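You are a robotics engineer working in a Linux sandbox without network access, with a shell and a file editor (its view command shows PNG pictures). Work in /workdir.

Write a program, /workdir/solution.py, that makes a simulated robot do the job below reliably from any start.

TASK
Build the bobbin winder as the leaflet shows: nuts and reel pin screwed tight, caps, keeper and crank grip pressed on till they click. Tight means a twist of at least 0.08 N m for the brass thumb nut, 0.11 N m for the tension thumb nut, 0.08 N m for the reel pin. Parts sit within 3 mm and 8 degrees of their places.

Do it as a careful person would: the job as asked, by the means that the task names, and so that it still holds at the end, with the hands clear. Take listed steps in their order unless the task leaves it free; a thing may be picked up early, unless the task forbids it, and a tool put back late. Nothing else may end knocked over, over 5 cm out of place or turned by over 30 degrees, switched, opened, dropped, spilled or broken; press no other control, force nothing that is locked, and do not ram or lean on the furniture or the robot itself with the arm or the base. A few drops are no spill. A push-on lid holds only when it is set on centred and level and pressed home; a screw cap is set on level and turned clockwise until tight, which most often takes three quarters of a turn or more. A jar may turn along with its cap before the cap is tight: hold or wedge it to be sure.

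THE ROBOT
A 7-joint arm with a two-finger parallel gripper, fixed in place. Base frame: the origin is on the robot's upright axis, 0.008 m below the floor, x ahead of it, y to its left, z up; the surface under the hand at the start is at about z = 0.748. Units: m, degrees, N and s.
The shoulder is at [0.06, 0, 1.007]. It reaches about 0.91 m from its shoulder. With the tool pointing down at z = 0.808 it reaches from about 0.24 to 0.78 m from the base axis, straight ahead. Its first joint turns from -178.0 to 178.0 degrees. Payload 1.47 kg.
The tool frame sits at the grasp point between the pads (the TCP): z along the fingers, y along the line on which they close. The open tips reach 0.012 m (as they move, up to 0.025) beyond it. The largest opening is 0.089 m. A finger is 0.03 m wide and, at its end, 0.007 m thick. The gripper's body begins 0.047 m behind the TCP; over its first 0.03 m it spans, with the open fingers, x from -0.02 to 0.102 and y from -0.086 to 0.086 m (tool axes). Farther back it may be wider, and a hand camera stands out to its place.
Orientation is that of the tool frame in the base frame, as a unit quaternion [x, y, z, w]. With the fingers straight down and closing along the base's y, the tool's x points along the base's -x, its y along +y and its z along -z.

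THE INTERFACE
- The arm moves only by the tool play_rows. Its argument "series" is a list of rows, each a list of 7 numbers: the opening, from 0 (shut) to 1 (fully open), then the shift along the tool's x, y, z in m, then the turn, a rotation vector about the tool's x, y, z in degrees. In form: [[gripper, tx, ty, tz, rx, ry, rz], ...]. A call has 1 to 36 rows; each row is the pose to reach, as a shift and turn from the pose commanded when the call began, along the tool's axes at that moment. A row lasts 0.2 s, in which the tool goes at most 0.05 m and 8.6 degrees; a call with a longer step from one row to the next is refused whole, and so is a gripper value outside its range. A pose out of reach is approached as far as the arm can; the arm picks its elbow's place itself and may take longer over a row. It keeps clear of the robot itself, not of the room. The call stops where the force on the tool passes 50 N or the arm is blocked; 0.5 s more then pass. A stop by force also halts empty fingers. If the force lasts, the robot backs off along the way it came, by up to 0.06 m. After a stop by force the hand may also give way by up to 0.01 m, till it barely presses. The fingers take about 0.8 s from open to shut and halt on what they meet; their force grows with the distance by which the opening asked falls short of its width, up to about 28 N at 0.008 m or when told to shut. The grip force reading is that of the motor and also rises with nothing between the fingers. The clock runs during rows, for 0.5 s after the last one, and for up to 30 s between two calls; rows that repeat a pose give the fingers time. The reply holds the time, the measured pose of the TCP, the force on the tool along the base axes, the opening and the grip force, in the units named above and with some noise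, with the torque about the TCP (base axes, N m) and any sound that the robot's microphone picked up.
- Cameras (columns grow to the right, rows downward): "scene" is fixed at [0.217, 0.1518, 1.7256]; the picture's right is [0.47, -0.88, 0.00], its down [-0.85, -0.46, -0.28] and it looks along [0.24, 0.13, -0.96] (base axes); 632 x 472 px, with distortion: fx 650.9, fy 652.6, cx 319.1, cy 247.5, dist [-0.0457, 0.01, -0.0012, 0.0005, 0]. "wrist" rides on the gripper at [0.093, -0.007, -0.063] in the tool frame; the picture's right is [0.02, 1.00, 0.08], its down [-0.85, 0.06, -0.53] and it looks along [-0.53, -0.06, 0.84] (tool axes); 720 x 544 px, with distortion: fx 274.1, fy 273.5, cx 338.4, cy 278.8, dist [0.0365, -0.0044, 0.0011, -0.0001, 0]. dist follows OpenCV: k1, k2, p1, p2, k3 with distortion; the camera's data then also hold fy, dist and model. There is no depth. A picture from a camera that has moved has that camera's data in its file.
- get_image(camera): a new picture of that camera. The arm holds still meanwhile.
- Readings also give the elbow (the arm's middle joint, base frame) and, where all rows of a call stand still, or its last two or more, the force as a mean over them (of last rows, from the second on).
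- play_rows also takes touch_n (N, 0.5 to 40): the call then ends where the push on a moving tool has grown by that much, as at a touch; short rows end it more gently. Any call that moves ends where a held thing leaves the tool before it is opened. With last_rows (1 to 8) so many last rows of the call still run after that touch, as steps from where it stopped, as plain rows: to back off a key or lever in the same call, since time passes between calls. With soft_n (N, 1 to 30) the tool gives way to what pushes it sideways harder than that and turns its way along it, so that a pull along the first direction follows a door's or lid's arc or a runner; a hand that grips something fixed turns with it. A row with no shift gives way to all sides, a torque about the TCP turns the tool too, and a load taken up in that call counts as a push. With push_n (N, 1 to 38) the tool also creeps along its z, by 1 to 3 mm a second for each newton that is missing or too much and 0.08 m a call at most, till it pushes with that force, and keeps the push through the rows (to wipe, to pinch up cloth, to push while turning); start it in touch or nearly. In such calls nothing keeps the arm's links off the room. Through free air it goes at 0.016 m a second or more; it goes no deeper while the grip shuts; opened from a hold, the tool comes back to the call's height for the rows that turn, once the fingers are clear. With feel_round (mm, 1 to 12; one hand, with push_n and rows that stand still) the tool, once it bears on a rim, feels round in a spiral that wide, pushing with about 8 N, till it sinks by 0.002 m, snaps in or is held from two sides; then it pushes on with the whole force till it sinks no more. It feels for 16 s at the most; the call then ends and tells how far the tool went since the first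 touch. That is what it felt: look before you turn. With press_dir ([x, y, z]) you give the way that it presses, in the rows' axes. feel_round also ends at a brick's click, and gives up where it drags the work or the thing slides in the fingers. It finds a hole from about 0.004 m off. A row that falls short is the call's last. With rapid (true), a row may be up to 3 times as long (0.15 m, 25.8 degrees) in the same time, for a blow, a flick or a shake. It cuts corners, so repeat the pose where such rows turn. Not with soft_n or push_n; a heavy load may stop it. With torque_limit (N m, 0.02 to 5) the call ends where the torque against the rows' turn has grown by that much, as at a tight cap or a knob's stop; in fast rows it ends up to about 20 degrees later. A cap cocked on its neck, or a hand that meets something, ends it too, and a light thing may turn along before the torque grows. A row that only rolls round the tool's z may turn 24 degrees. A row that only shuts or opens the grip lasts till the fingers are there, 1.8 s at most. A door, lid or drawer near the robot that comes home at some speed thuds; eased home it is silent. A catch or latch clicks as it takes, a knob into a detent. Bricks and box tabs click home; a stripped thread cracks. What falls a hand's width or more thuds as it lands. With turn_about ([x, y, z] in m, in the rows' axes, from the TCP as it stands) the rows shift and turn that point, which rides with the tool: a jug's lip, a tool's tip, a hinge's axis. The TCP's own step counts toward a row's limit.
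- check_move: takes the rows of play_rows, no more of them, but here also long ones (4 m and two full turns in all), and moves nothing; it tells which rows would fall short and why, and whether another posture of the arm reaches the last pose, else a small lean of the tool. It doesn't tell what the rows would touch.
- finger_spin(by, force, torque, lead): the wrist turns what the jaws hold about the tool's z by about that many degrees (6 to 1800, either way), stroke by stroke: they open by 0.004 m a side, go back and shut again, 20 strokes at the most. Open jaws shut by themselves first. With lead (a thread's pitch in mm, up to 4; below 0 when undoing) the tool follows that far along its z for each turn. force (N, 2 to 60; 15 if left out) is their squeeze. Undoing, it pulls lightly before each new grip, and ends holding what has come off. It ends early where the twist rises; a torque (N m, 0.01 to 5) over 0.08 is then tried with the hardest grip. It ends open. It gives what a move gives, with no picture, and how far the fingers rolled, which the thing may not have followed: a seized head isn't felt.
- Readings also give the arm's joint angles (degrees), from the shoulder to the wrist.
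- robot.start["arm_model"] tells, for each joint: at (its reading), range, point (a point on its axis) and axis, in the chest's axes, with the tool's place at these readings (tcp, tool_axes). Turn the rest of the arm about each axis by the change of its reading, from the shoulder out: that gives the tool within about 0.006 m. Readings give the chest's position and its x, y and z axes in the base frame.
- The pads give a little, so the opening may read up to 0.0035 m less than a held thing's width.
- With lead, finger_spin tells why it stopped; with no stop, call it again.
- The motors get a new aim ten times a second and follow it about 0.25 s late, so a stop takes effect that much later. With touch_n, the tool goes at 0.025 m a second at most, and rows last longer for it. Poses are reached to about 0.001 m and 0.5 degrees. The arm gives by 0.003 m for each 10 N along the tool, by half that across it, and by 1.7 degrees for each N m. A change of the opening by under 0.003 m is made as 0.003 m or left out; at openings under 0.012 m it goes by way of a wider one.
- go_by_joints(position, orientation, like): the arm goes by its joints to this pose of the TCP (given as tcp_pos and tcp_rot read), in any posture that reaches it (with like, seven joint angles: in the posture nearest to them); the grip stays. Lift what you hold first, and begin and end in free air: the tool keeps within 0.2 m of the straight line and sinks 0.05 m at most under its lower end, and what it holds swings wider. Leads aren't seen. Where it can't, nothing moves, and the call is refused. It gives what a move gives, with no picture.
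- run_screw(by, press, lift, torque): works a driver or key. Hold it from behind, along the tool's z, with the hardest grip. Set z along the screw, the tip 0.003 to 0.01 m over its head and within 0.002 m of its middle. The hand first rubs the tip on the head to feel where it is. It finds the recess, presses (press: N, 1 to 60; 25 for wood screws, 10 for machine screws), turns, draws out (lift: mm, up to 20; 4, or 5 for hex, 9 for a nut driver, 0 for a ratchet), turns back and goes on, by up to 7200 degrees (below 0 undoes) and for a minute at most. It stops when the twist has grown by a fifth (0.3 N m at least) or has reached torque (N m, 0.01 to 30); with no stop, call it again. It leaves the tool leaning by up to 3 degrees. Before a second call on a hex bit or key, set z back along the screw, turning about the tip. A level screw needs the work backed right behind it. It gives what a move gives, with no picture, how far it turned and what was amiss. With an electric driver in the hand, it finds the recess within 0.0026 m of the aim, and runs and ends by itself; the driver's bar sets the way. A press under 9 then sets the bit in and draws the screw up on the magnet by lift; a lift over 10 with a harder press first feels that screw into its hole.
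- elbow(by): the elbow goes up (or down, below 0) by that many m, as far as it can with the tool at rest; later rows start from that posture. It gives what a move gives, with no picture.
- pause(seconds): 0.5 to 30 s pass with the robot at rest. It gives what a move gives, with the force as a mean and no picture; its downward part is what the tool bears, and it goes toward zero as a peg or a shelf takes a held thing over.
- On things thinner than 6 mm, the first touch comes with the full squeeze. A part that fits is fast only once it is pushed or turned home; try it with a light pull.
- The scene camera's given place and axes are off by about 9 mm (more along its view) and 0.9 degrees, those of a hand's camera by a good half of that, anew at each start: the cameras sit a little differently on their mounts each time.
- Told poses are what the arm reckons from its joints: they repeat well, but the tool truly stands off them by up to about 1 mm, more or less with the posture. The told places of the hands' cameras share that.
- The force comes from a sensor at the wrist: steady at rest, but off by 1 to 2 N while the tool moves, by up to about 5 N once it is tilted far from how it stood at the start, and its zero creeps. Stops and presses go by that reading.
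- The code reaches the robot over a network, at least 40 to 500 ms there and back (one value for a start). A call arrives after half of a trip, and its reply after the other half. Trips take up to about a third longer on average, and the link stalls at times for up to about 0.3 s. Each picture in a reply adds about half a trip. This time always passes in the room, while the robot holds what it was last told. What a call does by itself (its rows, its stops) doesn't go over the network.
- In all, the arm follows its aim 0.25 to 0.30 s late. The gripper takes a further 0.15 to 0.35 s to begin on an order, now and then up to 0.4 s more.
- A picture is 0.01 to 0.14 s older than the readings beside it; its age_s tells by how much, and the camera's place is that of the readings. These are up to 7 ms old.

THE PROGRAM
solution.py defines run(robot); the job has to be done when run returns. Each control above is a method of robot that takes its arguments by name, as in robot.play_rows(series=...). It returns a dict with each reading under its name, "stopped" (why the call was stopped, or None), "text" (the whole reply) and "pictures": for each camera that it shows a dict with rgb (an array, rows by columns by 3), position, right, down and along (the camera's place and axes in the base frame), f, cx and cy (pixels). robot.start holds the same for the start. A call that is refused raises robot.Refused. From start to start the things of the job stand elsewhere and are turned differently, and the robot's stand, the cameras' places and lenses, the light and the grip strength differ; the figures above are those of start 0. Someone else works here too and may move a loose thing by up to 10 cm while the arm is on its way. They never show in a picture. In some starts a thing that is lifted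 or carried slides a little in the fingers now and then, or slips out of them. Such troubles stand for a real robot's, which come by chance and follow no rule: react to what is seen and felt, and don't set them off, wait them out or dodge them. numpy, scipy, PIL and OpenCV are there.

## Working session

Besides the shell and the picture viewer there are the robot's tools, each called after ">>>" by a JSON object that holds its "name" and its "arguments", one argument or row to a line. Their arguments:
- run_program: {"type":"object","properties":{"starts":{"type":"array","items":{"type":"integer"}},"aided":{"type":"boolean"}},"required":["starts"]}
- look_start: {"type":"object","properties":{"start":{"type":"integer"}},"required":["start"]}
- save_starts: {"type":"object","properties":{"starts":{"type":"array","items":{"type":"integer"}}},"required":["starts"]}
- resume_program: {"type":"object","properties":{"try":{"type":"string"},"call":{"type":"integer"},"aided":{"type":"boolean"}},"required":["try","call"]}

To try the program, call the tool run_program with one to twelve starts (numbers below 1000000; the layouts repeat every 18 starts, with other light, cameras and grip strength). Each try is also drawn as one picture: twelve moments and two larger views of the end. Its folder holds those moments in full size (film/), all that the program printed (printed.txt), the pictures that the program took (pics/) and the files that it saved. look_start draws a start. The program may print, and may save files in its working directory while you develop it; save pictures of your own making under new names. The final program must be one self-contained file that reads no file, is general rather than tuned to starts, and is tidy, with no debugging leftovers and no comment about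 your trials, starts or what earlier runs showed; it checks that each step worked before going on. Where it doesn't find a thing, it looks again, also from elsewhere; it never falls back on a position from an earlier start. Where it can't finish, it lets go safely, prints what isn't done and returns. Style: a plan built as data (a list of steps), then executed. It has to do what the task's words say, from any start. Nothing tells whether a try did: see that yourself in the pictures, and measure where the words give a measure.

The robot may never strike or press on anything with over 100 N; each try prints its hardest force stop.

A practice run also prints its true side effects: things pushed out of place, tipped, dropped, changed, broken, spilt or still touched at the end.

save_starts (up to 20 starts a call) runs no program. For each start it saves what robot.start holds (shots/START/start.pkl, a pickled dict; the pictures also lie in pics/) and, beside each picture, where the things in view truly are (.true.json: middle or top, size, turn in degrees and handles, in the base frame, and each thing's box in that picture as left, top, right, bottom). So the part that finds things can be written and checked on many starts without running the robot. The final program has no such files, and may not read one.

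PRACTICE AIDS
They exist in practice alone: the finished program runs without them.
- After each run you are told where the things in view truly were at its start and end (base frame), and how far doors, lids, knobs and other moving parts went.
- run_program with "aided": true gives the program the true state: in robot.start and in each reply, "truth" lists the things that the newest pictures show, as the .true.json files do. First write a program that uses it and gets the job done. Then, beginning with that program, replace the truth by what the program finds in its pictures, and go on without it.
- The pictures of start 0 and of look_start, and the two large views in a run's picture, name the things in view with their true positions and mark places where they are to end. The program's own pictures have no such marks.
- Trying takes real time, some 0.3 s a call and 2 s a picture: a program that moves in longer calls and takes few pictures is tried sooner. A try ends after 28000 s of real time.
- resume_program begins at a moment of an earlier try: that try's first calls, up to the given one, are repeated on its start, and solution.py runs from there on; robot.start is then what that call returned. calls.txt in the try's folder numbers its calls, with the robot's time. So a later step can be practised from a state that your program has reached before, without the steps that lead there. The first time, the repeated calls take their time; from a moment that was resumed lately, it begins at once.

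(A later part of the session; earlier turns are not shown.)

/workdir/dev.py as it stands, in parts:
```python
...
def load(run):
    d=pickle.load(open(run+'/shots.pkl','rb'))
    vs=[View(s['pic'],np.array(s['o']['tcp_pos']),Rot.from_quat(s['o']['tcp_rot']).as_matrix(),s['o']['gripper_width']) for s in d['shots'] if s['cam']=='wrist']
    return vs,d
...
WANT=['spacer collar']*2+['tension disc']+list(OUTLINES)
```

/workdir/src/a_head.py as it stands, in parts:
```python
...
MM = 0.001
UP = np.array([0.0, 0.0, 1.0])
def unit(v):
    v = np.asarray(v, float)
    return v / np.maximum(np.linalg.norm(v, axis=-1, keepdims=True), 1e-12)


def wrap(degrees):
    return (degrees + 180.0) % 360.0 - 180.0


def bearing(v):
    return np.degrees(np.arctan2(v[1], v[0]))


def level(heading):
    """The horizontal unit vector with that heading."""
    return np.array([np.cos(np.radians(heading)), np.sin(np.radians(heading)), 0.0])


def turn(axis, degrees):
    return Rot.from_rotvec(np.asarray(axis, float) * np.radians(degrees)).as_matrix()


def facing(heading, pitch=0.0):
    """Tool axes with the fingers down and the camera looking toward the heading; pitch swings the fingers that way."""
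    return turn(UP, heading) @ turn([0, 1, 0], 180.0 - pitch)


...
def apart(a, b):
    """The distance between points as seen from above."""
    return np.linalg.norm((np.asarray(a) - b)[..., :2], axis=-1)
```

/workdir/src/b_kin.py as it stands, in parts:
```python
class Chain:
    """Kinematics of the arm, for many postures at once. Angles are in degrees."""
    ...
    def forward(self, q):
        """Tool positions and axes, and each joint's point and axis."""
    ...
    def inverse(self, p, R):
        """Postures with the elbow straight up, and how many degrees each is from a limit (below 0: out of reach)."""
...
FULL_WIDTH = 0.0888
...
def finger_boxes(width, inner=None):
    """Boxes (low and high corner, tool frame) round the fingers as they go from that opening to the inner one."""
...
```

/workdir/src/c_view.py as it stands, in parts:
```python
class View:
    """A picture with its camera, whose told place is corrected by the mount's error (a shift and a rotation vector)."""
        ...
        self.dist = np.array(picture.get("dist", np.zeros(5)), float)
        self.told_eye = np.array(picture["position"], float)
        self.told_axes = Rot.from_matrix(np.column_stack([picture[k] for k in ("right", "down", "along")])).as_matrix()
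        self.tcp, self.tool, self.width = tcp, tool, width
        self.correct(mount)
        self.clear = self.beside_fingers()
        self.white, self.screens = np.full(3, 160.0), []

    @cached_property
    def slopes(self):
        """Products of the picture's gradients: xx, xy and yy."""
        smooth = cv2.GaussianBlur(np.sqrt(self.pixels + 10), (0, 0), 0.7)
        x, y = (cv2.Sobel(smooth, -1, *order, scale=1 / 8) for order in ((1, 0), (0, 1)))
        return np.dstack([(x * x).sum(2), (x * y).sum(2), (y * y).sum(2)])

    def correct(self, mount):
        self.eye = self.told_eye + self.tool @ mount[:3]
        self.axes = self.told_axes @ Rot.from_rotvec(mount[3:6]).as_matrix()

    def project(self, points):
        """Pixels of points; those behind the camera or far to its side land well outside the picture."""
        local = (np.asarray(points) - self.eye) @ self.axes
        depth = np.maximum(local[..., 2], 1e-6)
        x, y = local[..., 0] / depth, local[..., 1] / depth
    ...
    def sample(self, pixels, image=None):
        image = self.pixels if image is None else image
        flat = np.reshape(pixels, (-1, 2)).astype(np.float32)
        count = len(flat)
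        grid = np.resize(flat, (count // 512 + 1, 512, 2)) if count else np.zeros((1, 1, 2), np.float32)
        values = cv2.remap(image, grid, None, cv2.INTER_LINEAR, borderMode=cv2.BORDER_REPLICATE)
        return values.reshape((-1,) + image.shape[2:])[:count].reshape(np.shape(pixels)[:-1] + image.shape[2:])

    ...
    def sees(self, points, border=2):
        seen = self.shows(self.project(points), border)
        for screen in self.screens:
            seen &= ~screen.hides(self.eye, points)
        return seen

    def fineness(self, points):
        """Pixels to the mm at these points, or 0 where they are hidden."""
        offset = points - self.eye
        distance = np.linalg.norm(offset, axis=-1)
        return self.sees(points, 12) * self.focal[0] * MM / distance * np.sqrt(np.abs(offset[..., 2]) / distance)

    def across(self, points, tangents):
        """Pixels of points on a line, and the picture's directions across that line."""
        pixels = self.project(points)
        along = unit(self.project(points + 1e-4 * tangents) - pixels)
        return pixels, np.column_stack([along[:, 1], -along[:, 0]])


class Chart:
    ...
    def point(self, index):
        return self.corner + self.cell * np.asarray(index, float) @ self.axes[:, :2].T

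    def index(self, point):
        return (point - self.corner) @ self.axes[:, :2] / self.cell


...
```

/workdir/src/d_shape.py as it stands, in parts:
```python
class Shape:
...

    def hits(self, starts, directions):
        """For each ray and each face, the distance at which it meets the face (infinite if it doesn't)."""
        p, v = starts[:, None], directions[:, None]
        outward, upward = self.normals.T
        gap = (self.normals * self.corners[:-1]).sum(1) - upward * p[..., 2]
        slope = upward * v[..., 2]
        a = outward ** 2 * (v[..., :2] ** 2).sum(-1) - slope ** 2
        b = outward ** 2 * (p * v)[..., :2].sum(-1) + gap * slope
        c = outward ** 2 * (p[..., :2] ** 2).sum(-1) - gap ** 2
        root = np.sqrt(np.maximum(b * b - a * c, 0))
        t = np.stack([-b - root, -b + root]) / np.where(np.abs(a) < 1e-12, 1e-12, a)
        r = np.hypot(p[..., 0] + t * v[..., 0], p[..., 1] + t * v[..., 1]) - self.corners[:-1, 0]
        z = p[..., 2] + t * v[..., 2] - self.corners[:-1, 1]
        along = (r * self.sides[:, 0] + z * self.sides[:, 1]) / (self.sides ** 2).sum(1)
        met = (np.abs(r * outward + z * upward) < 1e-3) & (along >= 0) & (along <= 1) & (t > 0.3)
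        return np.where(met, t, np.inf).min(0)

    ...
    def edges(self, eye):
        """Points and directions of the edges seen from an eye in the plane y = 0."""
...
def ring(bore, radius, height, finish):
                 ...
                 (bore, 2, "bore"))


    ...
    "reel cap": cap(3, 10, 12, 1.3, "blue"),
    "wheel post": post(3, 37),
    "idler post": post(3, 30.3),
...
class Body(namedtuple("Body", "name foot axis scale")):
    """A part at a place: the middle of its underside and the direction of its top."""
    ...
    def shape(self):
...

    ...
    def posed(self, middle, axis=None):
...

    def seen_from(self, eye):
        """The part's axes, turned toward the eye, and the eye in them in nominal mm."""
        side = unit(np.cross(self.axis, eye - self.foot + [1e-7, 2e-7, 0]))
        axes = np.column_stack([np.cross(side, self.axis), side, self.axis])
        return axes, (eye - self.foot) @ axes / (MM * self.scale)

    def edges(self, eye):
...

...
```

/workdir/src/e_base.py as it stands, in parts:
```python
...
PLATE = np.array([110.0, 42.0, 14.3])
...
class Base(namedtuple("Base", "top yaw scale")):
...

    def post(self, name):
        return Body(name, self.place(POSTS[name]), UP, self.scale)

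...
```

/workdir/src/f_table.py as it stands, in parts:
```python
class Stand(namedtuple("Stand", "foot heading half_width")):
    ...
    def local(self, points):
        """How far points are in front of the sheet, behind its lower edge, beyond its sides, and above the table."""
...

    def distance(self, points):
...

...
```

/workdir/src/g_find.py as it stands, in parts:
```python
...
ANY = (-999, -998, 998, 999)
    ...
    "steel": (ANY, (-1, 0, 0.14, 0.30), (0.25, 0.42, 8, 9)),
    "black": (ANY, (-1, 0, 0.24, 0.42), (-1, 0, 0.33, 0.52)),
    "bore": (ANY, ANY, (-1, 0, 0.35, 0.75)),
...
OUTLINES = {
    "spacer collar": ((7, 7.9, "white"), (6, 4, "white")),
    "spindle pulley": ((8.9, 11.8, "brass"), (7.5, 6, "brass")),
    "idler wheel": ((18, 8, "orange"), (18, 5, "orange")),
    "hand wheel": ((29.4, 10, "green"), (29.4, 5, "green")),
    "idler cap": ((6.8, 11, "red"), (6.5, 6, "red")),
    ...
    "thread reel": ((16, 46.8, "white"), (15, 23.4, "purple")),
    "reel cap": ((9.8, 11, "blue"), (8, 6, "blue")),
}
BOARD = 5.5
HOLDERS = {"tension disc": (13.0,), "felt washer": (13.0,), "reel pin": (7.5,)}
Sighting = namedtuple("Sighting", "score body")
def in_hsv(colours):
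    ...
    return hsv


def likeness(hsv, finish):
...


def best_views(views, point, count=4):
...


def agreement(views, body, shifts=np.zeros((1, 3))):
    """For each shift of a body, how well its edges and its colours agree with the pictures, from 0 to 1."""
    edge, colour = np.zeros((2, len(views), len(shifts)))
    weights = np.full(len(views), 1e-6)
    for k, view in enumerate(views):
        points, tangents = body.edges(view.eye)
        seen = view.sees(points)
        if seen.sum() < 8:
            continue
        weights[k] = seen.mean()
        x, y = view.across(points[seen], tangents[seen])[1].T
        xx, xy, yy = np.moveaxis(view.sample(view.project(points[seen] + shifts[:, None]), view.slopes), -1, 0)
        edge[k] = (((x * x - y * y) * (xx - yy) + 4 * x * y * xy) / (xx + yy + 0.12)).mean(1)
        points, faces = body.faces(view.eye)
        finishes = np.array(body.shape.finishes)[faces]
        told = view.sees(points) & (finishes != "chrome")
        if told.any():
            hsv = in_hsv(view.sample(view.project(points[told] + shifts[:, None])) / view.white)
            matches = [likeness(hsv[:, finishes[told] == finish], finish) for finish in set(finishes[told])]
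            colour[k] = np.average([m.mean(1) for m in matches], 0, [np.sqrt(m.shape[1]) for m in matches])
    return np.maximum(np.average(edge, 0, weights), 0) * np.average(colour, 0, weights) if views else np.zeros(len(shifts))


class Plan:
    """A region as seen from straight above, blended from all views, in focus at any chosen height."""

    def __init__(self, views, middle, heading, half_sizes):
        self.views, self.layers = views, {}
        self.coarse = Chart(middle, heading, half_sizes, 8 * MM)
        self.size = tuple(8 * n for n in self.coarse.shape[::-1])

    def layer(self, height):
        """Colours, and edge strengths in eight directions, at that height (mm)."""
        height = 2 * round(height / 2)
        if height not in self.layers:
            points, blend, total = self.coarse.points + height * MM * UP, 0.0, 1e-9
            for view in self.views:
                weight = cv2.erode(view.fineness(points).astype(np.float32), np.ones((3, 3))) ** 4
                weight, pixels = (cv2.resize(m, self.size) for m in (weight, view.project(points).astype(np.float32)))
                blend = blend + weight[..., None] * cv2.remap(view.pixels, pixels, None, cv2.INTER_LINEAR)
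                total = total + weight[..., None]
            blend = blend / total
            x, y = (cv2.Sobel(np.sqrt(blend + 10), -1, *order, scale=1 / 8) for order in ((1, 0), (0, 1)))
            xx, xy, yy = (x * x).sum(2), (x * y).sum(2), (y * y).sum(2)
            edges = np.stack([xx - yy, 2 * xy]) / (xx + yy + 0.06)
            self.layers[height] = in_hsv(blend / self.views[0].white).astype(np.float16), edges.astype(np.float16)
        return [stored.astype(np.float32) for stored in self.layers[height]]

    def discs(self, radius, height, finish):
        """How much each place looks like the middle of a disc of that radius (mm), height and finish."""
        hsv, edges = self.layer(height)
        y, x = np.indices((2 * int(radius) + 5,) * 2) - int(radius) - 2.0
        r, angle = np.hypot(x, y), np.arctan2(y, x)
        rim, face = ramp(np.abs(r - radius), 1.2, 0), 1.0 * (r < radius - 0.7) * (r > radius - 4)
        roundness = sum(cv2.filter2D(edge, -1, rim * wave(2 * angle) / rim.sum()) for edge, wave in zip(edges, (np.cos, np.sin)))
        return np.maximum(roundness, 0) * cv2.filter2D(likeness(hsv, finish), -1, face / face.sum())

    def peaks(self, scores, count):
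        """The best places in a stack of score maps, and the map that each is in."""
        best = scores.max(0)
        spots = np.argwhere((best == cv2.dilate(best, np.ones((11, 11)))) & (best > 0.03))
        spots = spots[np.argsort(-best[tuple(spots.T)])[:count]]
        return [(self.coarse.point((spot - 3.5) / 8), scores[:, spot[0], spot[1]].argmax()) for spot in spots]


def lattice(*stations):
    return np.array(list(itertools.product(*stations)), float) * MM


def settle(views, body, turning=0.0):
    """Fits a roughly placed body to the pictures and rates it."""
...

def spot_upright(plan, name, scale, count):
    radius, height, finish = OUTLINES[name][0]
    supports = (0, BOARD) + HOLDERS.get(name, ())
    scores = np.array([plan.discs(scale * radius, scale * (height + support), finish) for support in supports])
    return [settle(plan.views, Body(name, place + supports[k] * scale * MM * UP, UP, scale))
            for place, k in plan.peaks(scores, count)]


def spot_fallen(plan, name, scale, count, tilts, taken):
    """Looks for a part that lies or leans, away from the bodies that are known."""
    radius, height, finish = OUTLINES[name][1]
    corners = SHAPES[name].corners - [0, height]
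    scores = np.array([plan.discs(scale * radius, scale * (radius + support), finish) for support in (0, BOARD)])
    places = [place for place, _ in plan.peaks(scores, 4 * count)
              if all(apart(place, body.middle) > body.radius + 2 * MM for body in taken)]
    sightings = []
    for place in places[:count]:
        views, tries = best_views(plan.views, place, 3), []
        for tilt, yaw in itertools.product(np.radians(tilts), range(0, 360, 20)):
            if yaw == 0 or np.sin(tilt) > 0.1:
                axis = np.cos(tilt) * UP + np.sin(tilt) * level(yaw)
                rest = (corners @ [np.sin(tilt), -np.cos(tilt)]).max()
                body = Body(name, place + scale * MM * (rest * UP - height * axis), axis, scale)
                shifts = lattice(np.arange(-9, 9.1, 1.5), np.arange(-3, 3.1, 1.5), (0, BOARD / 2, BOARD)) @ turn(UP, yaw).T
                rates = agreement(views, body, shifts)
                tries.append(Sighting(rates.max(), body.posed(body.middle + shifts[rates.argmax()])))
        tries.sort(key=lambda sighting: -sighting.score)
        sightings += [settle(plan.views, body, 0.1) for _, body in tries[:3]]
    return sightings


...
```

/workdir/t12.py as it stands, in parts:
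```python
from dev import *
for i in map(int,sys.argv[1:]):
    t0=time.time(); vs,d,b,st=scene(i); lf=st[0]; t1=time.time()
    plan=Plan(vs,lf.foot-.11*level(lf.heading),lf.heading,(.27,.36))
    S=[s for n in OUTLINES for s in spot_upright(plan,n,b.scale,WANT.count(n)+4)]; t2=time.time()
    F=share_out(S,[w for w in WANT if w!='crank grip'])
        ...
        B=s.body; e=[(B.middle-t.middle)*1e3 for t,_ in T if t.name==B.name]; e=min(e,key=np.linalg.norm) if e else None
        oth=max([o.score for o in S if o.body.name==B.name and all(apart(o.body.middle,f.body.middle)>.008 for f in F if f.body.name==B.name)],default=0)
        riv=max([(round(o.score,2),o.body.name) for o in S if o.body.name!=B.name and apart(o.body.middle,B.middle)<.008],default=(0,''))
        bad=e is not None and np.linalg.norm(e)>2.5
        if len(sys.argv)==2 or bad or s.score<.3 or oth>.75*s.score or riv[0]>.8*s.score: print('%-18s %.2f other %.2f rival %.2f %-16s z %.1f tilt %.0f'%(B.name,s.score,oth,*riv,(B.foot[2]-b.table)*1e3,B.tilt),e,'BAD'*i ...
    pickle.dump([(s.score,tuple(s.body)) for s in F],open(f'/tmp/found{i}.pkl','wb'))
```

View /workdir/v/a.png

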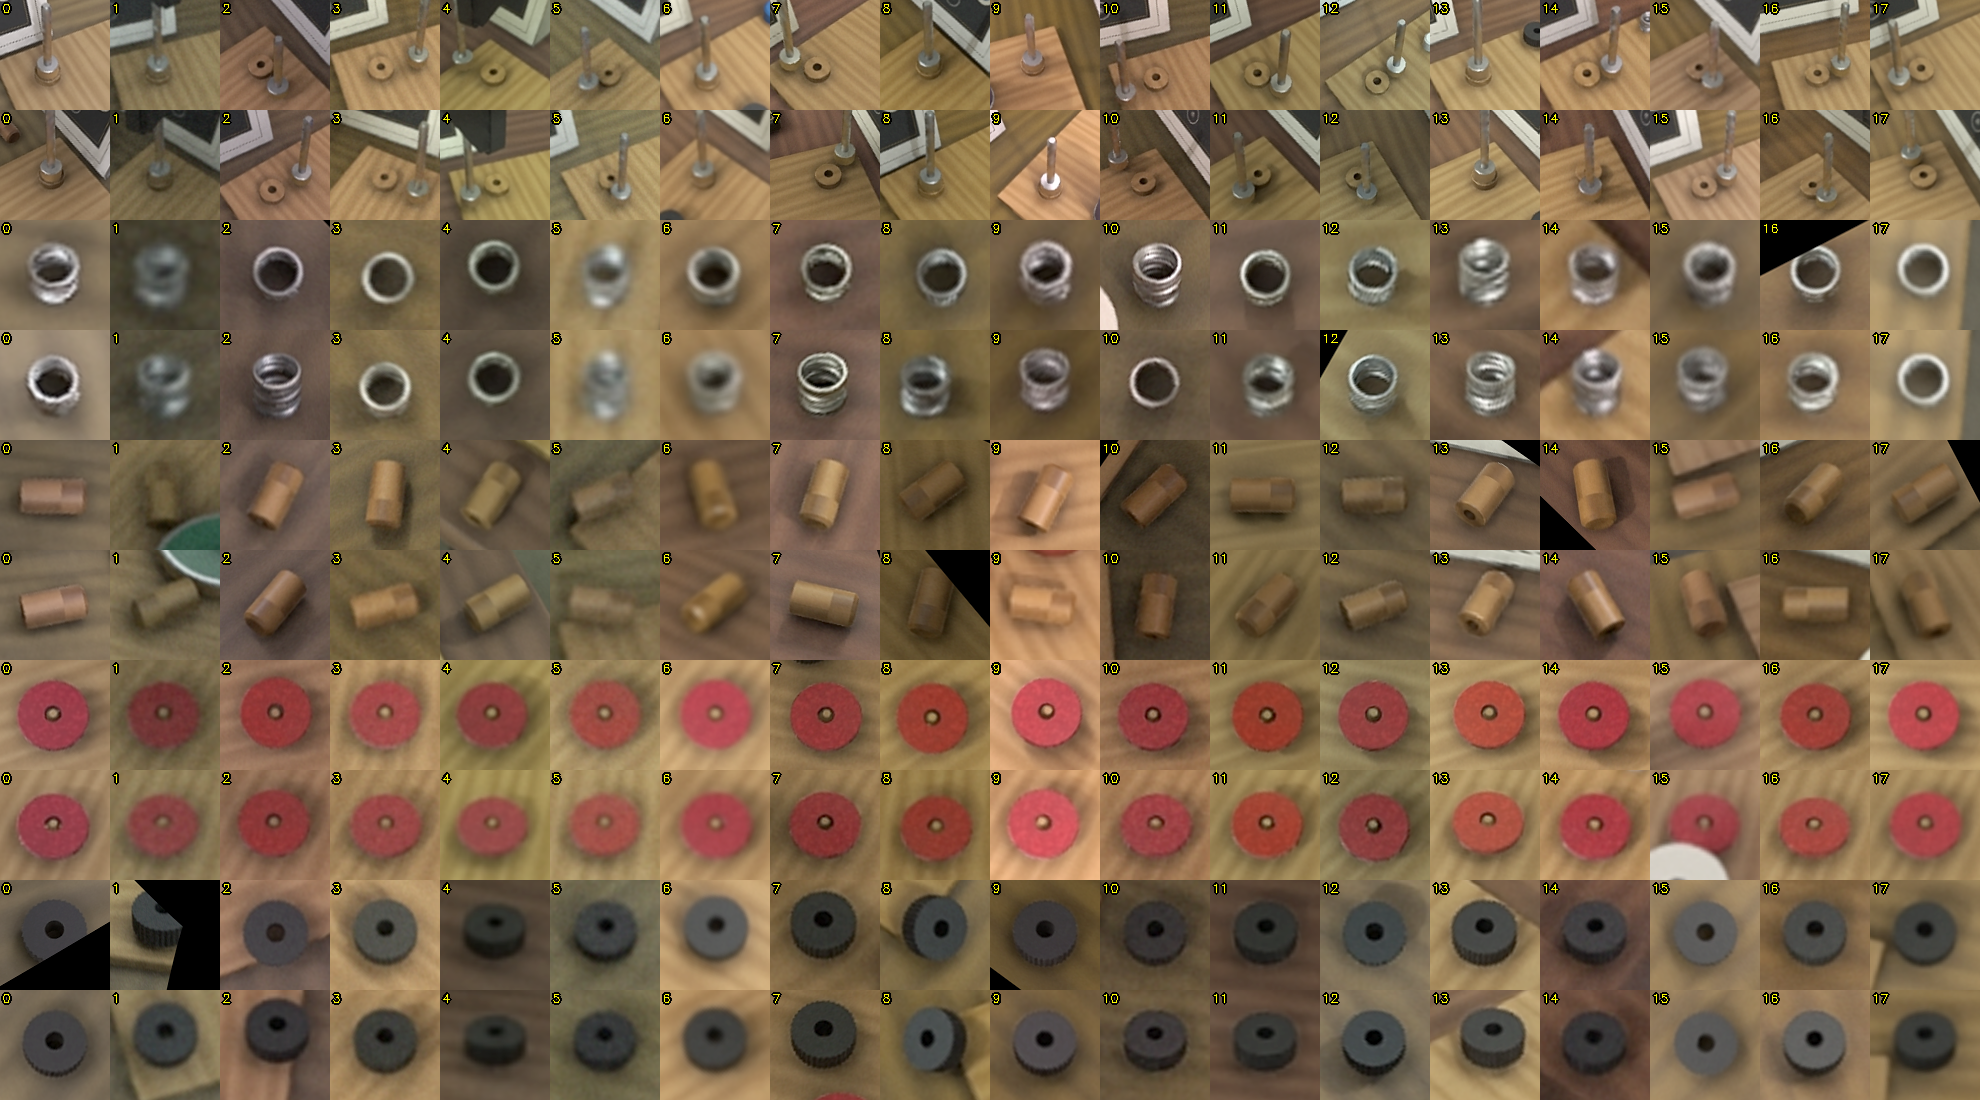

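```bash
cd /workdir && python3 - <<'EOF'
p='src/g_find.py'; s=open(p).read()
s=s.replace('1.0 * (r < radius - 0.7) * (r > radius - 4)','1.0 * (r < radius - 0.3) * (r > 0.72 * radius)')
s=s.replace('''    "reel cap": ((9.8, 11, "blue"), (8, 6, "blue")),
''','''    "reel cap": ((9.8, 11, "blue"), (8, 6, "blue")),
    "pin holder": ((9.3, 7.5, "wood"), (8, 4, "wood")),
''')
s=s.replace('"black": (ANY, (-1, 0, 0.24, 0.42), (-1, 0, 0.33, 0.52))','"black": (ANY, (-1, 0, 0.24, 0.42), (-1, 0, 0.45, 0.70))')
s=s.replace('''    def __init__(self, views, middle, heading, half_sizes):
        self.views, self.layers = views, {}''','''    def __init__(self, views, middle, heading, half_sizes, allowed):
        self.views, self.allowed, self.layers = views, allowed, {}''')
a=s.index('    def peaks(self'); b=s.index('def lattice')
s=s[:a]+'''    def peaks(self, radius, heights, finish):
        """The places that look most like such a disc at any of the heights, the best first."""
        best = np.max([self.discs(radius, height, finish) for height in heights], 0)
        spots = np.argwhere((best == cv2.dilate(best, np.ones((11, 11)))) & (best > 0.015))
        places = self.coarse.point((spots[np.argsort(-best[tuple(spots.T)])] - 3.5) / 8)
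        return places[self.allowed(places)]


'''+s[b:]
a=s.index('def spot_upright'); b=s.index('def spot_fallen')
s=s[:a]+'''def slide(views, body, shifts):
    """The best of these shifts of a body."""
    rates = agreement(views, body, shifts)
    return Sighting(rates.max(), body.posed(body.middle + shifts[rates.argmax()]))


def spot_upright(plan, name, scale, count):
    radius, height, finish = OUTLINES[name][0]
    supports = scale * np.array((0, BOARD) + HOLDERS.get(name, ()))
    shifts = lattice(np.arange(-4.5, 4.6, 1.5), np.arange(-4.5, 4.6, 1.5), supports)
    tries = [slide(best_views(plan.views, place), Body(name, place, UP, scale), shifts)
             for place in plan.peaks(scale * radius, scale * height + supports, finish)[:count]]
    return [settle(plan.views, body) for score, body in tries if score > 0.1]


'''+s[b:]
s=s.replace('''    scores = np.array([plan.discs(scale * radius, scale * (radius + support), finish) for support in (0, BOARD)])
    places = [place for place, _ in plan.peaks(scores, 4 * count)
''','''    places = [place for place in plan.peaks(scale * radius, scale * (radius + np.array([0, BOARD])), finish)
''')
s=s.replace('''                rates = agreement(views, body, shifts)
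                tries.append(Sighting(rates.max(), body.posed(body.middle + shifts[rates.argmax()])))
''','''                tries.append(slide(views, body, shifts))
''')
open(p,'w').write(s)
p='src/d_shape.py'; s=open(p).read()
s=s.replace('''    "wheel post": post(3, 37),''','''    "pin holder": ring(3.3, 9.3, 7.5, "wood"),
    "wheel post": post(3, 37),''')
open(p,'w').write(s)
p='src/e_base.py'; s=open(p).read()
s=s.replace('''    def post(self, name):''','''    def beyond(self, points):
        """How far points lie outside the plate, as seen from above."""
        return (np.abs((points - self.top) @ turn(UP, self.yaw)) - PLATE * MM * self.scale)[..., :2].max(-1)

    def post(self, name):''')
open(p,'w').write(s)
s=open('t12.py').read()
s=s.replace("(.27,.36))","(.27,.36),lambda p:(b.beyond(p)>.002)&np.all([s.distance(p)>.002 for s in st],0))").replace("WANT.count(n)+4","14")
s=s.replace("len(F))","list((Counter(WANT)-Counter(f.body.name for f in F)).elements()))").replace("from dev import *","from dev import *\nfrom collections import Counter")
s=s.replace("oth=max([o.score for o in S if o.body.name==B.name and all(apart(o.body.middle,f.body.middle)>.008 for f in F if f.body.name==B.name)],default=0)","oth=max([o.score for o in S if o.body.name==B.name and all(apart(o.body.middle,f.body.middle)>f.body.radius+.004 for f in F)],default=0)").replace("or riv[0]>.8*s.score","or riv[0]>.92*s.score")
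open('t12.py','w').write(s)
EOF
cat > all.sh <<'EOF'
#!/bin/bash
export OMP_NUM_THREADS=1 OPENBLAS_NUM_THREADS=1
python3 $1 0 1 2 3 4 5 6 7 8 > /tmp/o1 2>&1 & python3 $1 9 10 11 12 13 14 15 16 17 > /tmp/o2 2>&1; wait; cat /tmp/o1 /tmp/o2
EOF
chmod +x all.sh; ./all.sh t12.py
```

```text
== 0 gap [np.float64(0.166)] t [ 1. 10.  2.] ['pin holder']
idler wheel        0.70 other 0.00 rival 0.65 tension disc     z 4.7 tilt 0 [-0.52 -0.12 -1.15] 
== 1 gap [np.float64(0.179)] t [1. 9. 2.] ['pin holder']
spacer collar      0.57 other 0.16 rival 0.53 bobbin keeper    z 0.3 tilt 0 [-0.51 -0.26  0.36] 
spacer collar      0.69 other 0.16 rival 0.65 bobbin keeper    z 0.3 tilt 0 [ 0.04 -0.78  0.38] 
crank grip         0.32 other 0.30 rival 0.00                  z 5.2 tilt 89 [ 371.26 -249.39   -7.7 ] BAD
bobbin             0.65 other 0.19 rival 0.71 tension disc     z 0.1 tilt 0 [0.12 0.19 0.12] 
tension spring     0.41 other 0.15 rival 0.47 bobbin keeper    z 0.1 tilt 0 [-0.51  0.52  0.19] 
== 2 gap [np.float64(0.161)] t [ 1. 10.  2.] []
spacer collar      0.35 other 0.19 rival 0.51 bobbin keeper    z -0.3 tilt 0 [-1.45  0.5  -3.42] BAD
== 3 gap [np.float64(0.178)] t [ 1. 10.  2.] []
spacer collar      0.70 other 0.16 rival 0.69 bobbin keeper    z -0.3 tilt 0 [ 0.28  0.26 -0.27] 
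spacer collar      0.73 other 0.16 rival 0.68 bobbin keeper    z -0.0 tilt 0 [-0.4   0.08  0.  ] 
== 4 gap [np.float64(0.185)] t [1. 9. 2.] []
spacer collar      0.61 other 0.00 rival 0.59 bobbin keeper    z 1.5 tilt 0 [-1.05 -0.55  1.28] 
spacer collar      0.61 other 0.00 rival 0.55 bobbin keeper    z 1.6 tilt 0 [-1.98 -0.72  1.43] BAD
pin holder         0.23 other 0.00 rival 0.16 brass thumb nut  z 5.9 tilt 0 None 
== 5 gap [np.float64(0.176)] t [0. 9. 2.] []
spacer collar      0.61 other 0.14 rival 0.65 bobbin keeper    z -0.5 tilt 0 [ 0.37  0.62 -0.81] 
idler wheel        0.63 other 0.00 rival 0.66 tension disc     z 0.4 tilt 0 [-0.64 -0.12 -0.03] 
tension spring     0.16 other 0.13 rival 0.21 tension disc     z 5.6 tilt 0 [ -86.12 -206.27   -0.9 ] BAD
pin holder         0.27 other 0.13 rival 0.15 crank grip       z 4.7 tilt 0 None 
== 6 gap [np.float64(0.182)] t [ 1. 10.  2.] []
spacer collar      0.57 other 0.15 rival 0.57 bobbin keeper    z 5.0 tilt 0 [ 0.23  0.23 -2.03] 
crank grip         0.49 other 0.39 rival 0.19 pin holder       z 6.4 tilt 87 [-0.39  1.    0.16] 
pin holder         0.16 other 0.16 rival 0.00                  z -0.9 tilt 0 None 
== 7 gap [np.float64(0.174)] t [1. 9. 2.] []
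crank grip         0.52 other 0.44 rival 0.00                  z 7.3 tilt 89 [-0.26 -0.04  0.42] 
== 8 gap [np.float64(0.155)] t [1. 9. 2.] ['pin holder']
spindle pulley     0.51 other 0.00 rival 0.49 brass thumb nut  z 7.1 tilt 0 [-0.31 -0.59  1.53] 
crank grip         0.28 other 0.23 rival 0.10 pin holder       z 13.3 tilt 91 [-1.52 -0.96  0.1 ] 
tension thumb nut  0.28 other 0.24 rival 0.14 bobbin           z 0.1 tilt 0 None 
== 9 gap [np.float64(0.154)] t [ 1. 10.  2.] []
spacer collar      0.71 other 0.00 rival 0.70 bobbin keeper    z 0.1 tilt 0 [-0.34  0.45  0.8 ] 
crank grip         0.44 other 0.40 rival 0.16 pin holder       z 4.6 tilt 90 [179.14  80.71  -7.31] BAD
pin holder         0.18 other 0.17 rival 0.11 crank grip       z 0.1 tilt 0 None 
== 10 gap [np.float64(0.179)] t [ 1. 10.  2.] []
idler wheel        0.70 other 0.00 rival 0.83 tension disc     z 0.8 tilt 0 [-0.92  0.    0.4 ] 
crank grip         0.49 other 0.45 rival 0.00                  z 7.8 tilt 91 [-0.36 -0.29  0.55] 
== 11 gap [np.float64(0.179)] t [ 1. 10.  2.] []
spacer collar      0.26 other 0.17 rival 0.36 bobbin keeper    z 0.3 tilt 0 [ 0.73  0.34 -3.68] BAD
idler wheel        0.74 other 0.00 rival 0.76 tension disc     z -0.5 tilt 0 [ 0.84 -0.02 -1.33] 
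bobbin             0.74 other 0.19 rival 0.71 tension disc     z -0.3 tilt 0 [ 1.15  0.35 -0.35] 
== 12 gap [np.float64(0.166)] t [ 0. 10.  2.] []
idler wheel        0.74 other 0.00 rival 0.71 tension disc     z -0.0 tilt 0 [ 0.07  0.12 -0.42] 
== 13 gap [np.float64(0.16)] t [0. 9. 2.] ['pin holder']
tension spring     0.48 other 0.16 rival 0.51 bobbin keeper    z 0.0 tilt 0 [ 1.76 -0.87  0.07] 
== 14 gap [np.float64(0.163)] t [0. 8. 2.] []
spacer collar      0.71 other 0.26 rival 0.69 bobbin keeper    z 0.1 tilt 0 [ 0.02 -0.38  0.21] 
tension spring     0.32 other 0.00 rival 0.33 bobbin keeper    z 6.9 tilt 0 [0.52 0.28 1.08] 
pin holder         0.27 other 0.15 rival 0.00                  z 6.0 tilt 0 None 
== 15 gap [np.float64(0.161)] t [ 1. 10.  2.] []
spacer collar      0.68 other 0.17 rival 0.71 bobbin keeper    z 0.8 tilt 0 [-1.44  0.43  0.69] 
spacer collar      0.63 other 0.17 rival 0.59 bobbin keeper    z 6.1 tilt 0 [-0.86  0.56 -0.02] 
tension spring     0.53 other 0.14 rival 0.52 spacer collar    z 1.3 tilt 0 [-0.97  0.15  1.05] 
reel pin           0.39 other 0.30 rival 0.00                  z 6.5 tilt 0 None 
== 16 gap [np.float64(0.142)] t [ 1. 10.  2.] []
tension spring     0.41 other 0.20 rival 0.44 bobbin keeper    z 0.4 tilt 0 [-0.01  0.42  0.94] 
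== 17 gap [np.float64(0.169)] t [1. 9. 2.] []
spacer collar      0.70 other 0.16 rival 0.66 bobbin keeper    z 0.0 tilt 0 [-0.3  -0.51  0.05] 
crank grip         0.34 other 0.32 rival 0.16 pin holder       z 13.8 tilt 95 [-0.92 -0.08 -0.27] 
```

```bash
cd /workdir && python3 - <<'EOF'
p='src/g_find.py'; s=open(p).read()
a=s.index('def agreement'); b=s.index('class Plan')
s=s[:a]+'''def edge_agreement(view, points, tangents, shifts):
    """How well the picture's edges run along these, in their weakest quarters above all."""
    pixels, normals = view.across(points, tangents)
    x, y = normals.T
    xx, xy, yy = np.moveaxis(view.sample(view.project(points + shifts[:, None]), view.slopes), -1, 0)
    along = ((x * x - y * y) * (xx - yy) + 4 * x * y * xy) / (xx + yy + 0.12)
    spread = np.linalg.svd(pixels - pixels.mean(0), full_matrices=False)[0]
    quarter = np.round(bearing(spread.T) / 90) % 4
    return np.exp(np.mean([np.log(np.maximum(along[:, quarter == k].mean(1), 0.03)) for k in set(quarter)], 0))


def colour_agreement(view, body, shifts):
    points, faces = body.faces(view.eye)
    finishes = np.array(body.shape.finishes)[faces]
    told = view.sees(points) & (finishes != "chrome")
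    if not told.any():
        return np.zeros(len(shifts))
    hsv = in_hsv(view.sample(view.project(points[told] + shifts[:, None])) / view.white)
    matches = [likeness(hsv[:, finishes[told] == finish], finish) for finish in set(finishes[told])]
    match = np.average([m.mean(1) for m in matches], 0, [np.sqrt(m.shape[1]) for m in matches])
    if body.name in CAPS and body.axis @ unit(view.eye - body.middle) > 0.5:
        axes = body.seen_from(view.eye)[0]
        crown = body.foot + body.height * body.axis + 2 * MM * np.array([level(a) for a in range(0, 360, 45)]) @ axes.T
        rough = view.sample(view.project(crown + shifts[:, None]), view.slopes) @ [1, 0, 1]
        match *= (0.4 / (rough + 0.4)).mean(1)
    return match


def agreement(views, body, shifts=np.zeros((1, 3))):
    """For each shift of a body, how well its edges and its colours agree with the pictures, from 0 to 1."""
    edge, colour, total = np.zeros(len(shifts)), np.zeros(len(shifts)), 1e-6
    for view in views:
        points, tangents = body.edges(view.eye)
        seen = view.sees(points)
        if seen.sum() >= 8:
            weight = seen.mean() ** 2
            edge += weight * edge_agreement(view, points[seen], tangents[seen], shifts)
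            colour += weight * colour_agreement(view, body, shifts)
            total += weight
    return edge * colour / total ** 2


'''+s[b:]
s=s.replace('BOARD = 5.5','CAPS = ("idler cap", "bobbin keeper", "reel cap", "crank grip")\nBOARD = 5.5')
s=s.replace('''        total = total''','''        total = total''').replace("self.sees(points, 12)","self.sees(points, 20)")
open(p,'w').write(s)
p='src/c_view.py'; s=open(p).read()
s=s.replace("self.sees(points, 12)","self.sees(points, 20)")
open(p,'w').write(s)
EOF
./all.sh t12.py | grep -v "^pin holder"
```

```text
== 0 gap [np.float64(0.166)] t [1. 9. 2.] ['pin holder']
== 1 gap [np.float64(0.179)] t [1. 9. 2.] ['pin holder']
idler cap          0.26 other 0.00 rival 0.00                  z 0.5 tilt 0 [-1.12  0.55  0.61] 
crank grip         0.19 other 0.16 rival 0.00                  z 4.8 tilt 89 [-118.35 -148.14   -7.87] BAD
bobbin             0.65 other 0.11 rival 0.70 tension disc     z 0.1 tilt 0 [0.12 0.19 0.12] 
== 2 gap [np.float64(0.161)] t [1. 9. 2.] []
spacer collar      0.29 other 0.17 rival 0.31 tension spring   z 5.4 tilt 0 [-4.16  0.93  2.26] BAD
== 3 gap [np.float64(0.178)] t [0. 9. 2.] []
== 4 gap [np.float64(0.185)] t [ 1. 10.  2.] []
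spacer collar      0.61 other 0.00 rival 0.40 tension spring   z 1.6 tilt 0 [-1.98 -0.72  1.43] BAD
== 5 gap [np.float64(0.176)] t [1. 9. 2.] []
idler wheel        0.63 other 0.00 rival 0.67 tension disc     z 0.4 tilt 0 [-0.64 -0.12 -0.03] 
crank grip         0.26 other 0.17 rival 0.11 pin holder       z 11.8 tilt 87 [-0.75  0.6  -0.6 ] 
bobbin keeper      0.55 other 0.11 rival 0.51 tension spring   z 0.6 tilt 0 None 
tension spring     0.15 other 0.09 rival 0.16 tension disc     z 5.6 tilt 0 [ -86.12 -206.27   -0.9 ] BAD
== 6 gap [np.float64(0.182)] t [1. 9. 2.] ['pin holder']
idler wheel        0.68 other 0.00 rival 0.66 tension disc     z -0.3 tilt 0 [ 0.63  0.75 -0.19] 
crank grip         0.36 other 0.28 rival 0.00                  z 7.3 tilt 91 [0.76 1.9  0.08] 
== 7 gap [np.float64(0.174)] t [0. 9. 2.] []
== 8 gap [np.float64(0.155)] t [0. 9. 2.] ['pin holder']
spindle pulley     0.51 other 0.00 rival 0.47 brass thumb nut  z 7.1 tilt 0 [-0.31 -0.59  1.53] 
crank grip         0.27 other 0.16 rival 0.00                  z 13.2 tilt 91 [-1.5  -0.94  0.07] 
tension thumb nut  0.25 other 0.14 rival 0.14 bobbin           z 0.1 tilt 0 None 
== 9 gap [np.float64(0.154)] t [1. 9. 2.] []
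crank grip         0.34 other 0.27 rival 0.13 pin holder       z 6.0 tilt 90 [133.96 127.07  -6.03] BAD
== 10 gap [np.float64(0.179)] t [1. 9. 2.] []
idler wheel        0.70 other 0.00 rival 0.82 tension disc     z 0.8 tilt 0 [-0.92  0.    0.4 ] 
== 11 gap [np.float64(0.179)] t [1. 9. 2.] []
spacer collar      0.24 other 0.00 rival 0.15 tension spring   z 0.3 tilt 0 [ 0.73  0.34 -3.68] BAD
idler wheel        0.74 other 0.00 rival 0.72 tension disc     z -0.5 tilt 0 [ 0.84 -0.02 -1.33] 
bobbin             0.74 other 0.22 rival 0.69 tension disc     z -0.3 tilt 0 [ 1.15  0.35 -0.35] 
== 12 gap [np.float64(0.166)] t [0. 9. 2.] []
idler wheel        0.74 other 0.00 rival 0.69 tension disc     z -0.0 tilt 0 [ 0.07  0.12 -0.42] 
== 13 gap [np.float64(0.16)] t [1. 9. 2.] ['pin holder']
== 14 gap [np.float64(0.163)] t [1. 9. 2.] []
== 15 gap [np.float64(0.161)] t [ 1. 10.  2.] []
tension spring     0.53 other 0.00 rival 0.51 spacer collar    z 1.3 tilt 0 [-0.97  0.15  1.05] 
== 16 gap [np.float64(0.142)] t [1. 9. 2.] []
== 17 gap [np.float64(0.169)] t [0. 9. 2.] []
```

```bash
cd /workdir
cat > src/h_arm.py <<'EOF'


class Trouble(Exception):
    """A move or a check didn't turn out as it should."""


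def between(start, end, step=0.03):
    """Poses from one to another, near enough to each other to be rows."""
    (p, R), (q, S) = start, end
    swing = Rot.from_matrix(R.T @ S).as_rotvec()
    count = int(max(np.linalg.norm(q - p) / step, np.degrees(np.linalg.norm(swing)) / 8.2)) + 1
    return [(p + share * (q - p), R @ Rot.from_rotvec(share * swing).as_matrix()) for share in np.arange(1, count + 1) / count]


class Arm:
    """The robot's controls, with poses in the base frame, and its latest readings."""

    def __init__(self, robot):
        self.robot, self.chain = robot, Chain(robot.start)
        self.clicks = 0
        self.note(robot.start)
        self.opening = self.width
        self.camera = (np.array(robot.start["pictures"]["wrist"]["position"]) - self.tcp) @ self.tool

    def note(self, reply):
        self.tcp, self.tool = np.array(reply["tcp_pos"]), Rot.from_quat(reply["tcp_rot"]).as_matrix()
        self.force, self.torque = np.array(reply["ft_force"]), np.array(reply["wrist_torque"])
        self.width, self.joints = reply["gripper_width"], np.array(reply["joint angles"])
        self.stopped, self.text = reply.get("stopped"), reply.get("text", "")

    def call(self, control, **arguments):
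        try:
            self.note(getattr(self.robot, control)(**arguments))
        except self.robot.Refused as refusal:
            raise Trouble(f"the robot refused a move ({refusal})")

    @property
    def pose(self):
        return self.tcp, self.tool

    def play(self, poses, **options):
        """Goes through the poses; tells whether it got to their end."""
        while poses:
            swings = Rot.from_matrix([self.tool.T @ R for _, R in poses[:36]]).as_rotvec(degrees=True)
            count = int(np.cumprod(np.linalg.norm(swings, axis=1) < 170).sum())
            series = [[min(self.opening / FULL_WIDTH, 1.0), *((p - self.tcp) @ self.tool), *swing]
                      for (p, _), swing in zip(poses, swings[:count])]
            self.call("play_rows", series=np.array(series).tolist(), **options)
            if self.stopped:
                return False
            poses = poses[count:] and between(self.pose, poses[count]) + poses[count + 1:]
        return True

    def move(self, p, R=None, step=0.02, **options):
        return self.play(between(self.pose, (p, self.tool if R is None else R), step), **options)

    def follow(self, waypoints, step=0.03):
        """Goes through the waypoints in free air."""
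        legs = zip([self.pose] + waypoints, waypoints)
        p, R = waypoints[-1]
        if self.play([pose for start, end in legs for pose in between(start, end, step)]):
            if np.linalg.norm(p - self.tcp) < 2 * MM or self.move(p, R) and np.linalg.norm(p - self.tcp) < 4 * MM:
                return
        raise Trouble(f"the arm stopped short ({self.stopped or 'out of reach'})")

    def grip(self, opening):
        self.opening = float(np.clip(opening, 0, FULL_WIDTH))
        self.play([self.pose] * 3)

    def picture(self, mount):
        return View(self.robot.get_image(camera="wrist")["pictures"]["wrist"], self.tcp, self.tool, self.width, mount)
EOF
cat > src/i_space.py <<'EOF'


def box_distances(points, boxes):
    """For points (..., n, 3), the least distance of any of them from any box; below 0 inside one."""
    gaps = np.abs(points[..., None, :] - boxes.mean(1)) - (boxes[:, 1] - boxes[:, 0]) / 2
    return (np.linalg.norm(np.maximum(gaps, 0), axis=-1) + np.minimum(gaps.max(-1), 0)).min((-1, -2), initial=1.0)


def box_points(boxes, count):
    shares = np.array(list(itertools.product(np.linspace(0, 1, count), repeat=3)))
    return (boxes[:, :1] + shares * (boxes[:, 1:] - boxes[:, :1])).reshape(-1, 3)


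def heading_and_pitch(R):
    heading = bearing(R[:, 1]) - 90
    return heading, np.degrees(np.arctan2(R[:, 2] @ level(heading), -R[2, 2]))


class Space:
    """Where the hand can go, given the leaflets, the table's height and points on the small things."""

    def __init__(self, arm, stands, table, points):
        self.arm, self.stands, self.table, self.points = arm, stands, table, points
        self.housing = np.array([[[-0.040, -0.054, -0.150], [0.040, 0.054, -0.075]],
                                 [[-0.060, -0.032, -0.132], [0.000, 0.032, -0.080]],
                                 [[-0.048, -0.048, -0.240], [0.048, 0.048, -0.150]],
                                 [[0.000, -0.020, -0.175], [arm.camera[0] + 0.02, 0.020, arm.camera[2] - 0.02]],
                                 arm.camera + [[-0.020, -0.024, -0.045], [0.034, 0.024, 0.018]]])

    def postures(self, p, R):
        """The arm's postures for these poses, and whether each is within reach and keeps the arm off the leaflets."""
        q, margin = self.arm.chain.inverse(p, R)
        joints = self.arm.chain.forward(q)[2][:, 3:]
        links = np.concatenate([joints, (joints[:, 1:] + joints[:, :-1]) / 2], 1)
        fine = (margin > 6) & (np.abs(q[:, 6]) < 162) & (links[..., 2].min(1) > self.table + 0.10)
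        for stand in self.stands:
            fine &= stand.distance(links).min(1) > 0.06
        return q, fine

    def clearance(self, p, R, fingers, held=np.zeros((0, 2, 3))):
        """For each pose, how far the hand stays from things; the bulk of the hand has to keep further off."""
        near, bulk = np.concatenate([fingers, held]), self.housing + [[-0.006], [0.006]]
        boxes = np.concatenate([near, bulk])
        outline = p[:, None] + box_points(boxes, 3) @ R.transpose(0, 2, 1)
        gaps = [(p[:, None] + box_points(bulk, 2) @ R.transpose(0, 2, 1))[..., 2].min(1) - self.table - 0.012]
        for stand in self.stands:
            gaps += [stand.distance(outline).min(1) - 0.002, stand.DEPTH + 0.01 - stand.local(outline)[1].max(1)]
        low, high = outline.min(1) - 0.015, outline.max(1) + 0.015
        gaps.append([box_distances((self.points[((self.points > a) & (self.points < b)).all(1)] - at) @ axes, boxes)
                     for at, axes, a, b in zip(p, R, low, high)])
        return np.min(gaps, 0)

    def route(self, goal, lowest, held=np.zeros((0, 2, 3))):
        """Waypoints that go up, across and down to a pose, as low as things allow but with the TCP no lower than given."""
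        (p, R), (q, S) = self.arm.pose, goal
        (heading, pitch), (end_heading, end_pitch) = heading_and_pitch(R), heading_and_pitch(S)
        swing = wrap(end_heading - heading)
        fingers = finger_boxes(self.arm.width)
        hubs = [stand.foot - back * level(stand.heading) + side * level(stand.heading + 90)
                for stand in self.stands[:1] for back in (0.15, 0.25) for side in (0.0, 0.15, -0.15, 0.3, -0.3)]
        floor = max(p[2], q[2], lowest)
        ends = self.clearance(np.array([p, q]), np.array([R, S]), fingers, held).min()
        options = itertools.product((0, 0.02, 0.04, 0.07, 0.11, 0.18), [[]] + [[hub, hub] for hub in hubs],
                                    (swing, swing - np.copysign(360, swing)))
        for rise, via, swing in sorted(options, key=lambda o: o[0] + sum(0.02 + 0.05 * apart(hub, (p + q) / 2) for hub in o[1])):
            shares = [0, 0, 1, 1] if via else [0, 1]
            stations = np.array([[*at[:2], floor + rise, heading + share * swing, pitch + share * (end_pitch - pitch)]
                                 for at, share in zip([p, *via, q], shares)])
            path = np.vstack([np.linspace(a, b, int(max(apart(a, b) / 0.02, np.linalg.norm((a - b)[3:]) / 8)) + 2)
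                              for a, b in zip(stations, stations[1:])])
            places, axes = path[:, :3], np.array([facing(*angles) for angles in path[:, 3:]])
            joints, fine = self.postures(places, axes)
            fine[:max(fine.argmax(), 1)] |= fine[:4].any()
            if fine.all() and np.abs(np.diff(joints, axis=0)).max() < 60:
                if self.clearance(places, axes, fingers, held).min() > min(0.008, ends - MM):
                    return list(zip(places, axes)) + [goal]
        raise Trouble("there is no free way for the hand")
EOF
python3 - <<'EOF'
p='/workdir/src/d_shape.py'; s=open(p).read()
s=s.replace('''    def seen_from(self, eye):''','''    def at(self, height):
        """The point on the axis at that nominal height."""
        return self.foot + self.axis * height * MM * self.scale

    def moved(self, p, R):
        return self._replace(foot=p + R @ self.foot, axis=R @ self.axis)

    def within(self, p, R):
        return self._replace(foot=(self.foot - p) @ R, axis=self.axis @ R)

    def hull(self):
        return self.foot + MM * self.scale * self.shape.hull @ self.seen_from(self.foot + [1, 2, 3])[0].T

    def seen_from(self, eye):''')
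s=s.replace('''    def hits(self, starts''','''    @cached_property
    def hull(self):
        """Points all over the surface, about 3 mm apart."""
        rings = np.vstack([corner + np.outer(np.arange(0, 1, 3.5 / max(np.hypot(*side), 3.5)), side)
                           for corner, side in zip(self.corners, self.sides)])
        return np.array([r * level(a) + z * UP for r, z in rings for a in np.linspace(0, 360, int(2 * r) + 3)[1:]])

    def hits(self, starts''')
open(p,'w').write(s)
EOF
python3 - <<'EOF'
import pickle,numpy as np
for i in range(0,18,2):
    s=pickle.load(open(f'/workdir/shots/{i}/start.pkl','rb'))
    from scipy.spatial.transform import Rotation as R
    print(s['tcp_pos'],s['tcp_rot'],s['joint angles'],((np.array(s['pictures']['wrist']['position'])-s['tcp_pos'])@R.from_quat(s['tcp_rot']).as_matrix()).round(3))
print(s['arm_model']); print(s.keys())
EOF
```

```text
[0.4561, 0.0791, 1.0089] [0.0, 1.0, -0.001, 0.0] [93.1, -42.7, -62.9, 122.0, -37.5, 82.7, -136.4] [ 0.094 -0.006 -0.063]
[0.4578, -0.0673, 1.0505] [0.0, 1.0, 0.0, 0.0] [-96.2, -46.8, 60.4, 115.4, 39.3, 91.8, 135.5] [ 0.093 -0.001 -0.06 ]
[0.3686, 0.1318, 1.0741] [0.0, 1.0, 0.0, 0.0] [68.0, -34.8, -32.5, 124.8, -17.9, 85.8, -138.3] [ 0.093  0.001 -0.064]
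[0.4169, -0.0127, 1.0132] [0.0, 1.0, -0.001, 0.001] [75.9, -53.2, -54.8, 128.8, -41.0, 89.1, -143.7] [ 0.089 -0.001 -0.063]
[0.1369, -0.3799, 1.0517] [0.001, 1.0, 0.0, 0.0] [-78.8, -17.7, 0.2, 121.1, 0.1, 76.7, 101.4] [ 0.095  0.    -0.061]
[0.3491, -0.3411, 1.0141] [0.0, 1.0, 0.0, 0.0] [-47.9, -5.8, -1.8, 115.5, -0.2, 70.3, 130.4] [ 0.094 -0.003 -0.063]
[0.1361, 0.3422, 1.0388] [-0.001, 1.0, 0.0, 0.001] [77.4, -25.1, 0.0, 129.3, 0.0, 75.8, -102.6] [ 0.092  0.004 -0.064]
[0.4079, 0.0418, 1.0691] [0.001, 1.0, 0.001, 0.0] [80.7, -47.8, -48.5, 121.7, -33.8, 93.6, -138.8] [ 0.094 -0.002 -0.062]
[0.4504, -0.0156, 1.0089] [0.0, 1.0, 0.0, 0.0] [79.3, -47.1, -60.8, 124.0, -39.9, 85.2, -147.2] [ 0.088  0.007 -0.064]
{'at': [79.29, -47.06, -60.76, 124.0, -39.9, 85.16, -147.24], 'range': [[-175.0, 175.0], [-116.0, 118.0], [-175.0, 175.0], [-3.0, 181.0], [-175.0, 175.0], [-95.0, 178.0], [-175.0, 175.0]], 'point': [[0.06, 0.0, 0.0], [0.06, 0.0, 0.0], [0.0202, -0.2107, 0.1996], [0.0684, -0.2021, 0.2184], [0.3865, -0.0565, 0.2487], [0.3865, -0.0565, 0.2487], [0.4505, -0.0155, 0.1517]], 'axis': [[0.0, 0.0, 1.0], [-0.9826, 0.1858, 0.0], [-0.136, -0.7193, 0.6813], [-0.3696, 0.6749, 0.6387], [0.8381, 0.539, -0.0845], [-0.541, 0.841, -0.0006], [0.0002, -0.0005, -1.0]], 'slides': [False, False, False, False, False, False, False], 'tcp': [0.4505, -0.0156, 0.0019], 'tool_axes': [[-1.0, 0.0002, -0.0002], [0.0002, 1.0, -0.0005], [0.0002, -0.0005, -1.0]]}
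dict_keys(['stopped', 'text', 'time_s', 'tcp_pos', 'tcp_rot', 'ft_force', 'wrist_torque', 'gripper_width', 'grip_force', 'joint angles', 'elbow', 'chest position', 'chest axes', 'pictures', 'arm_model'])
```

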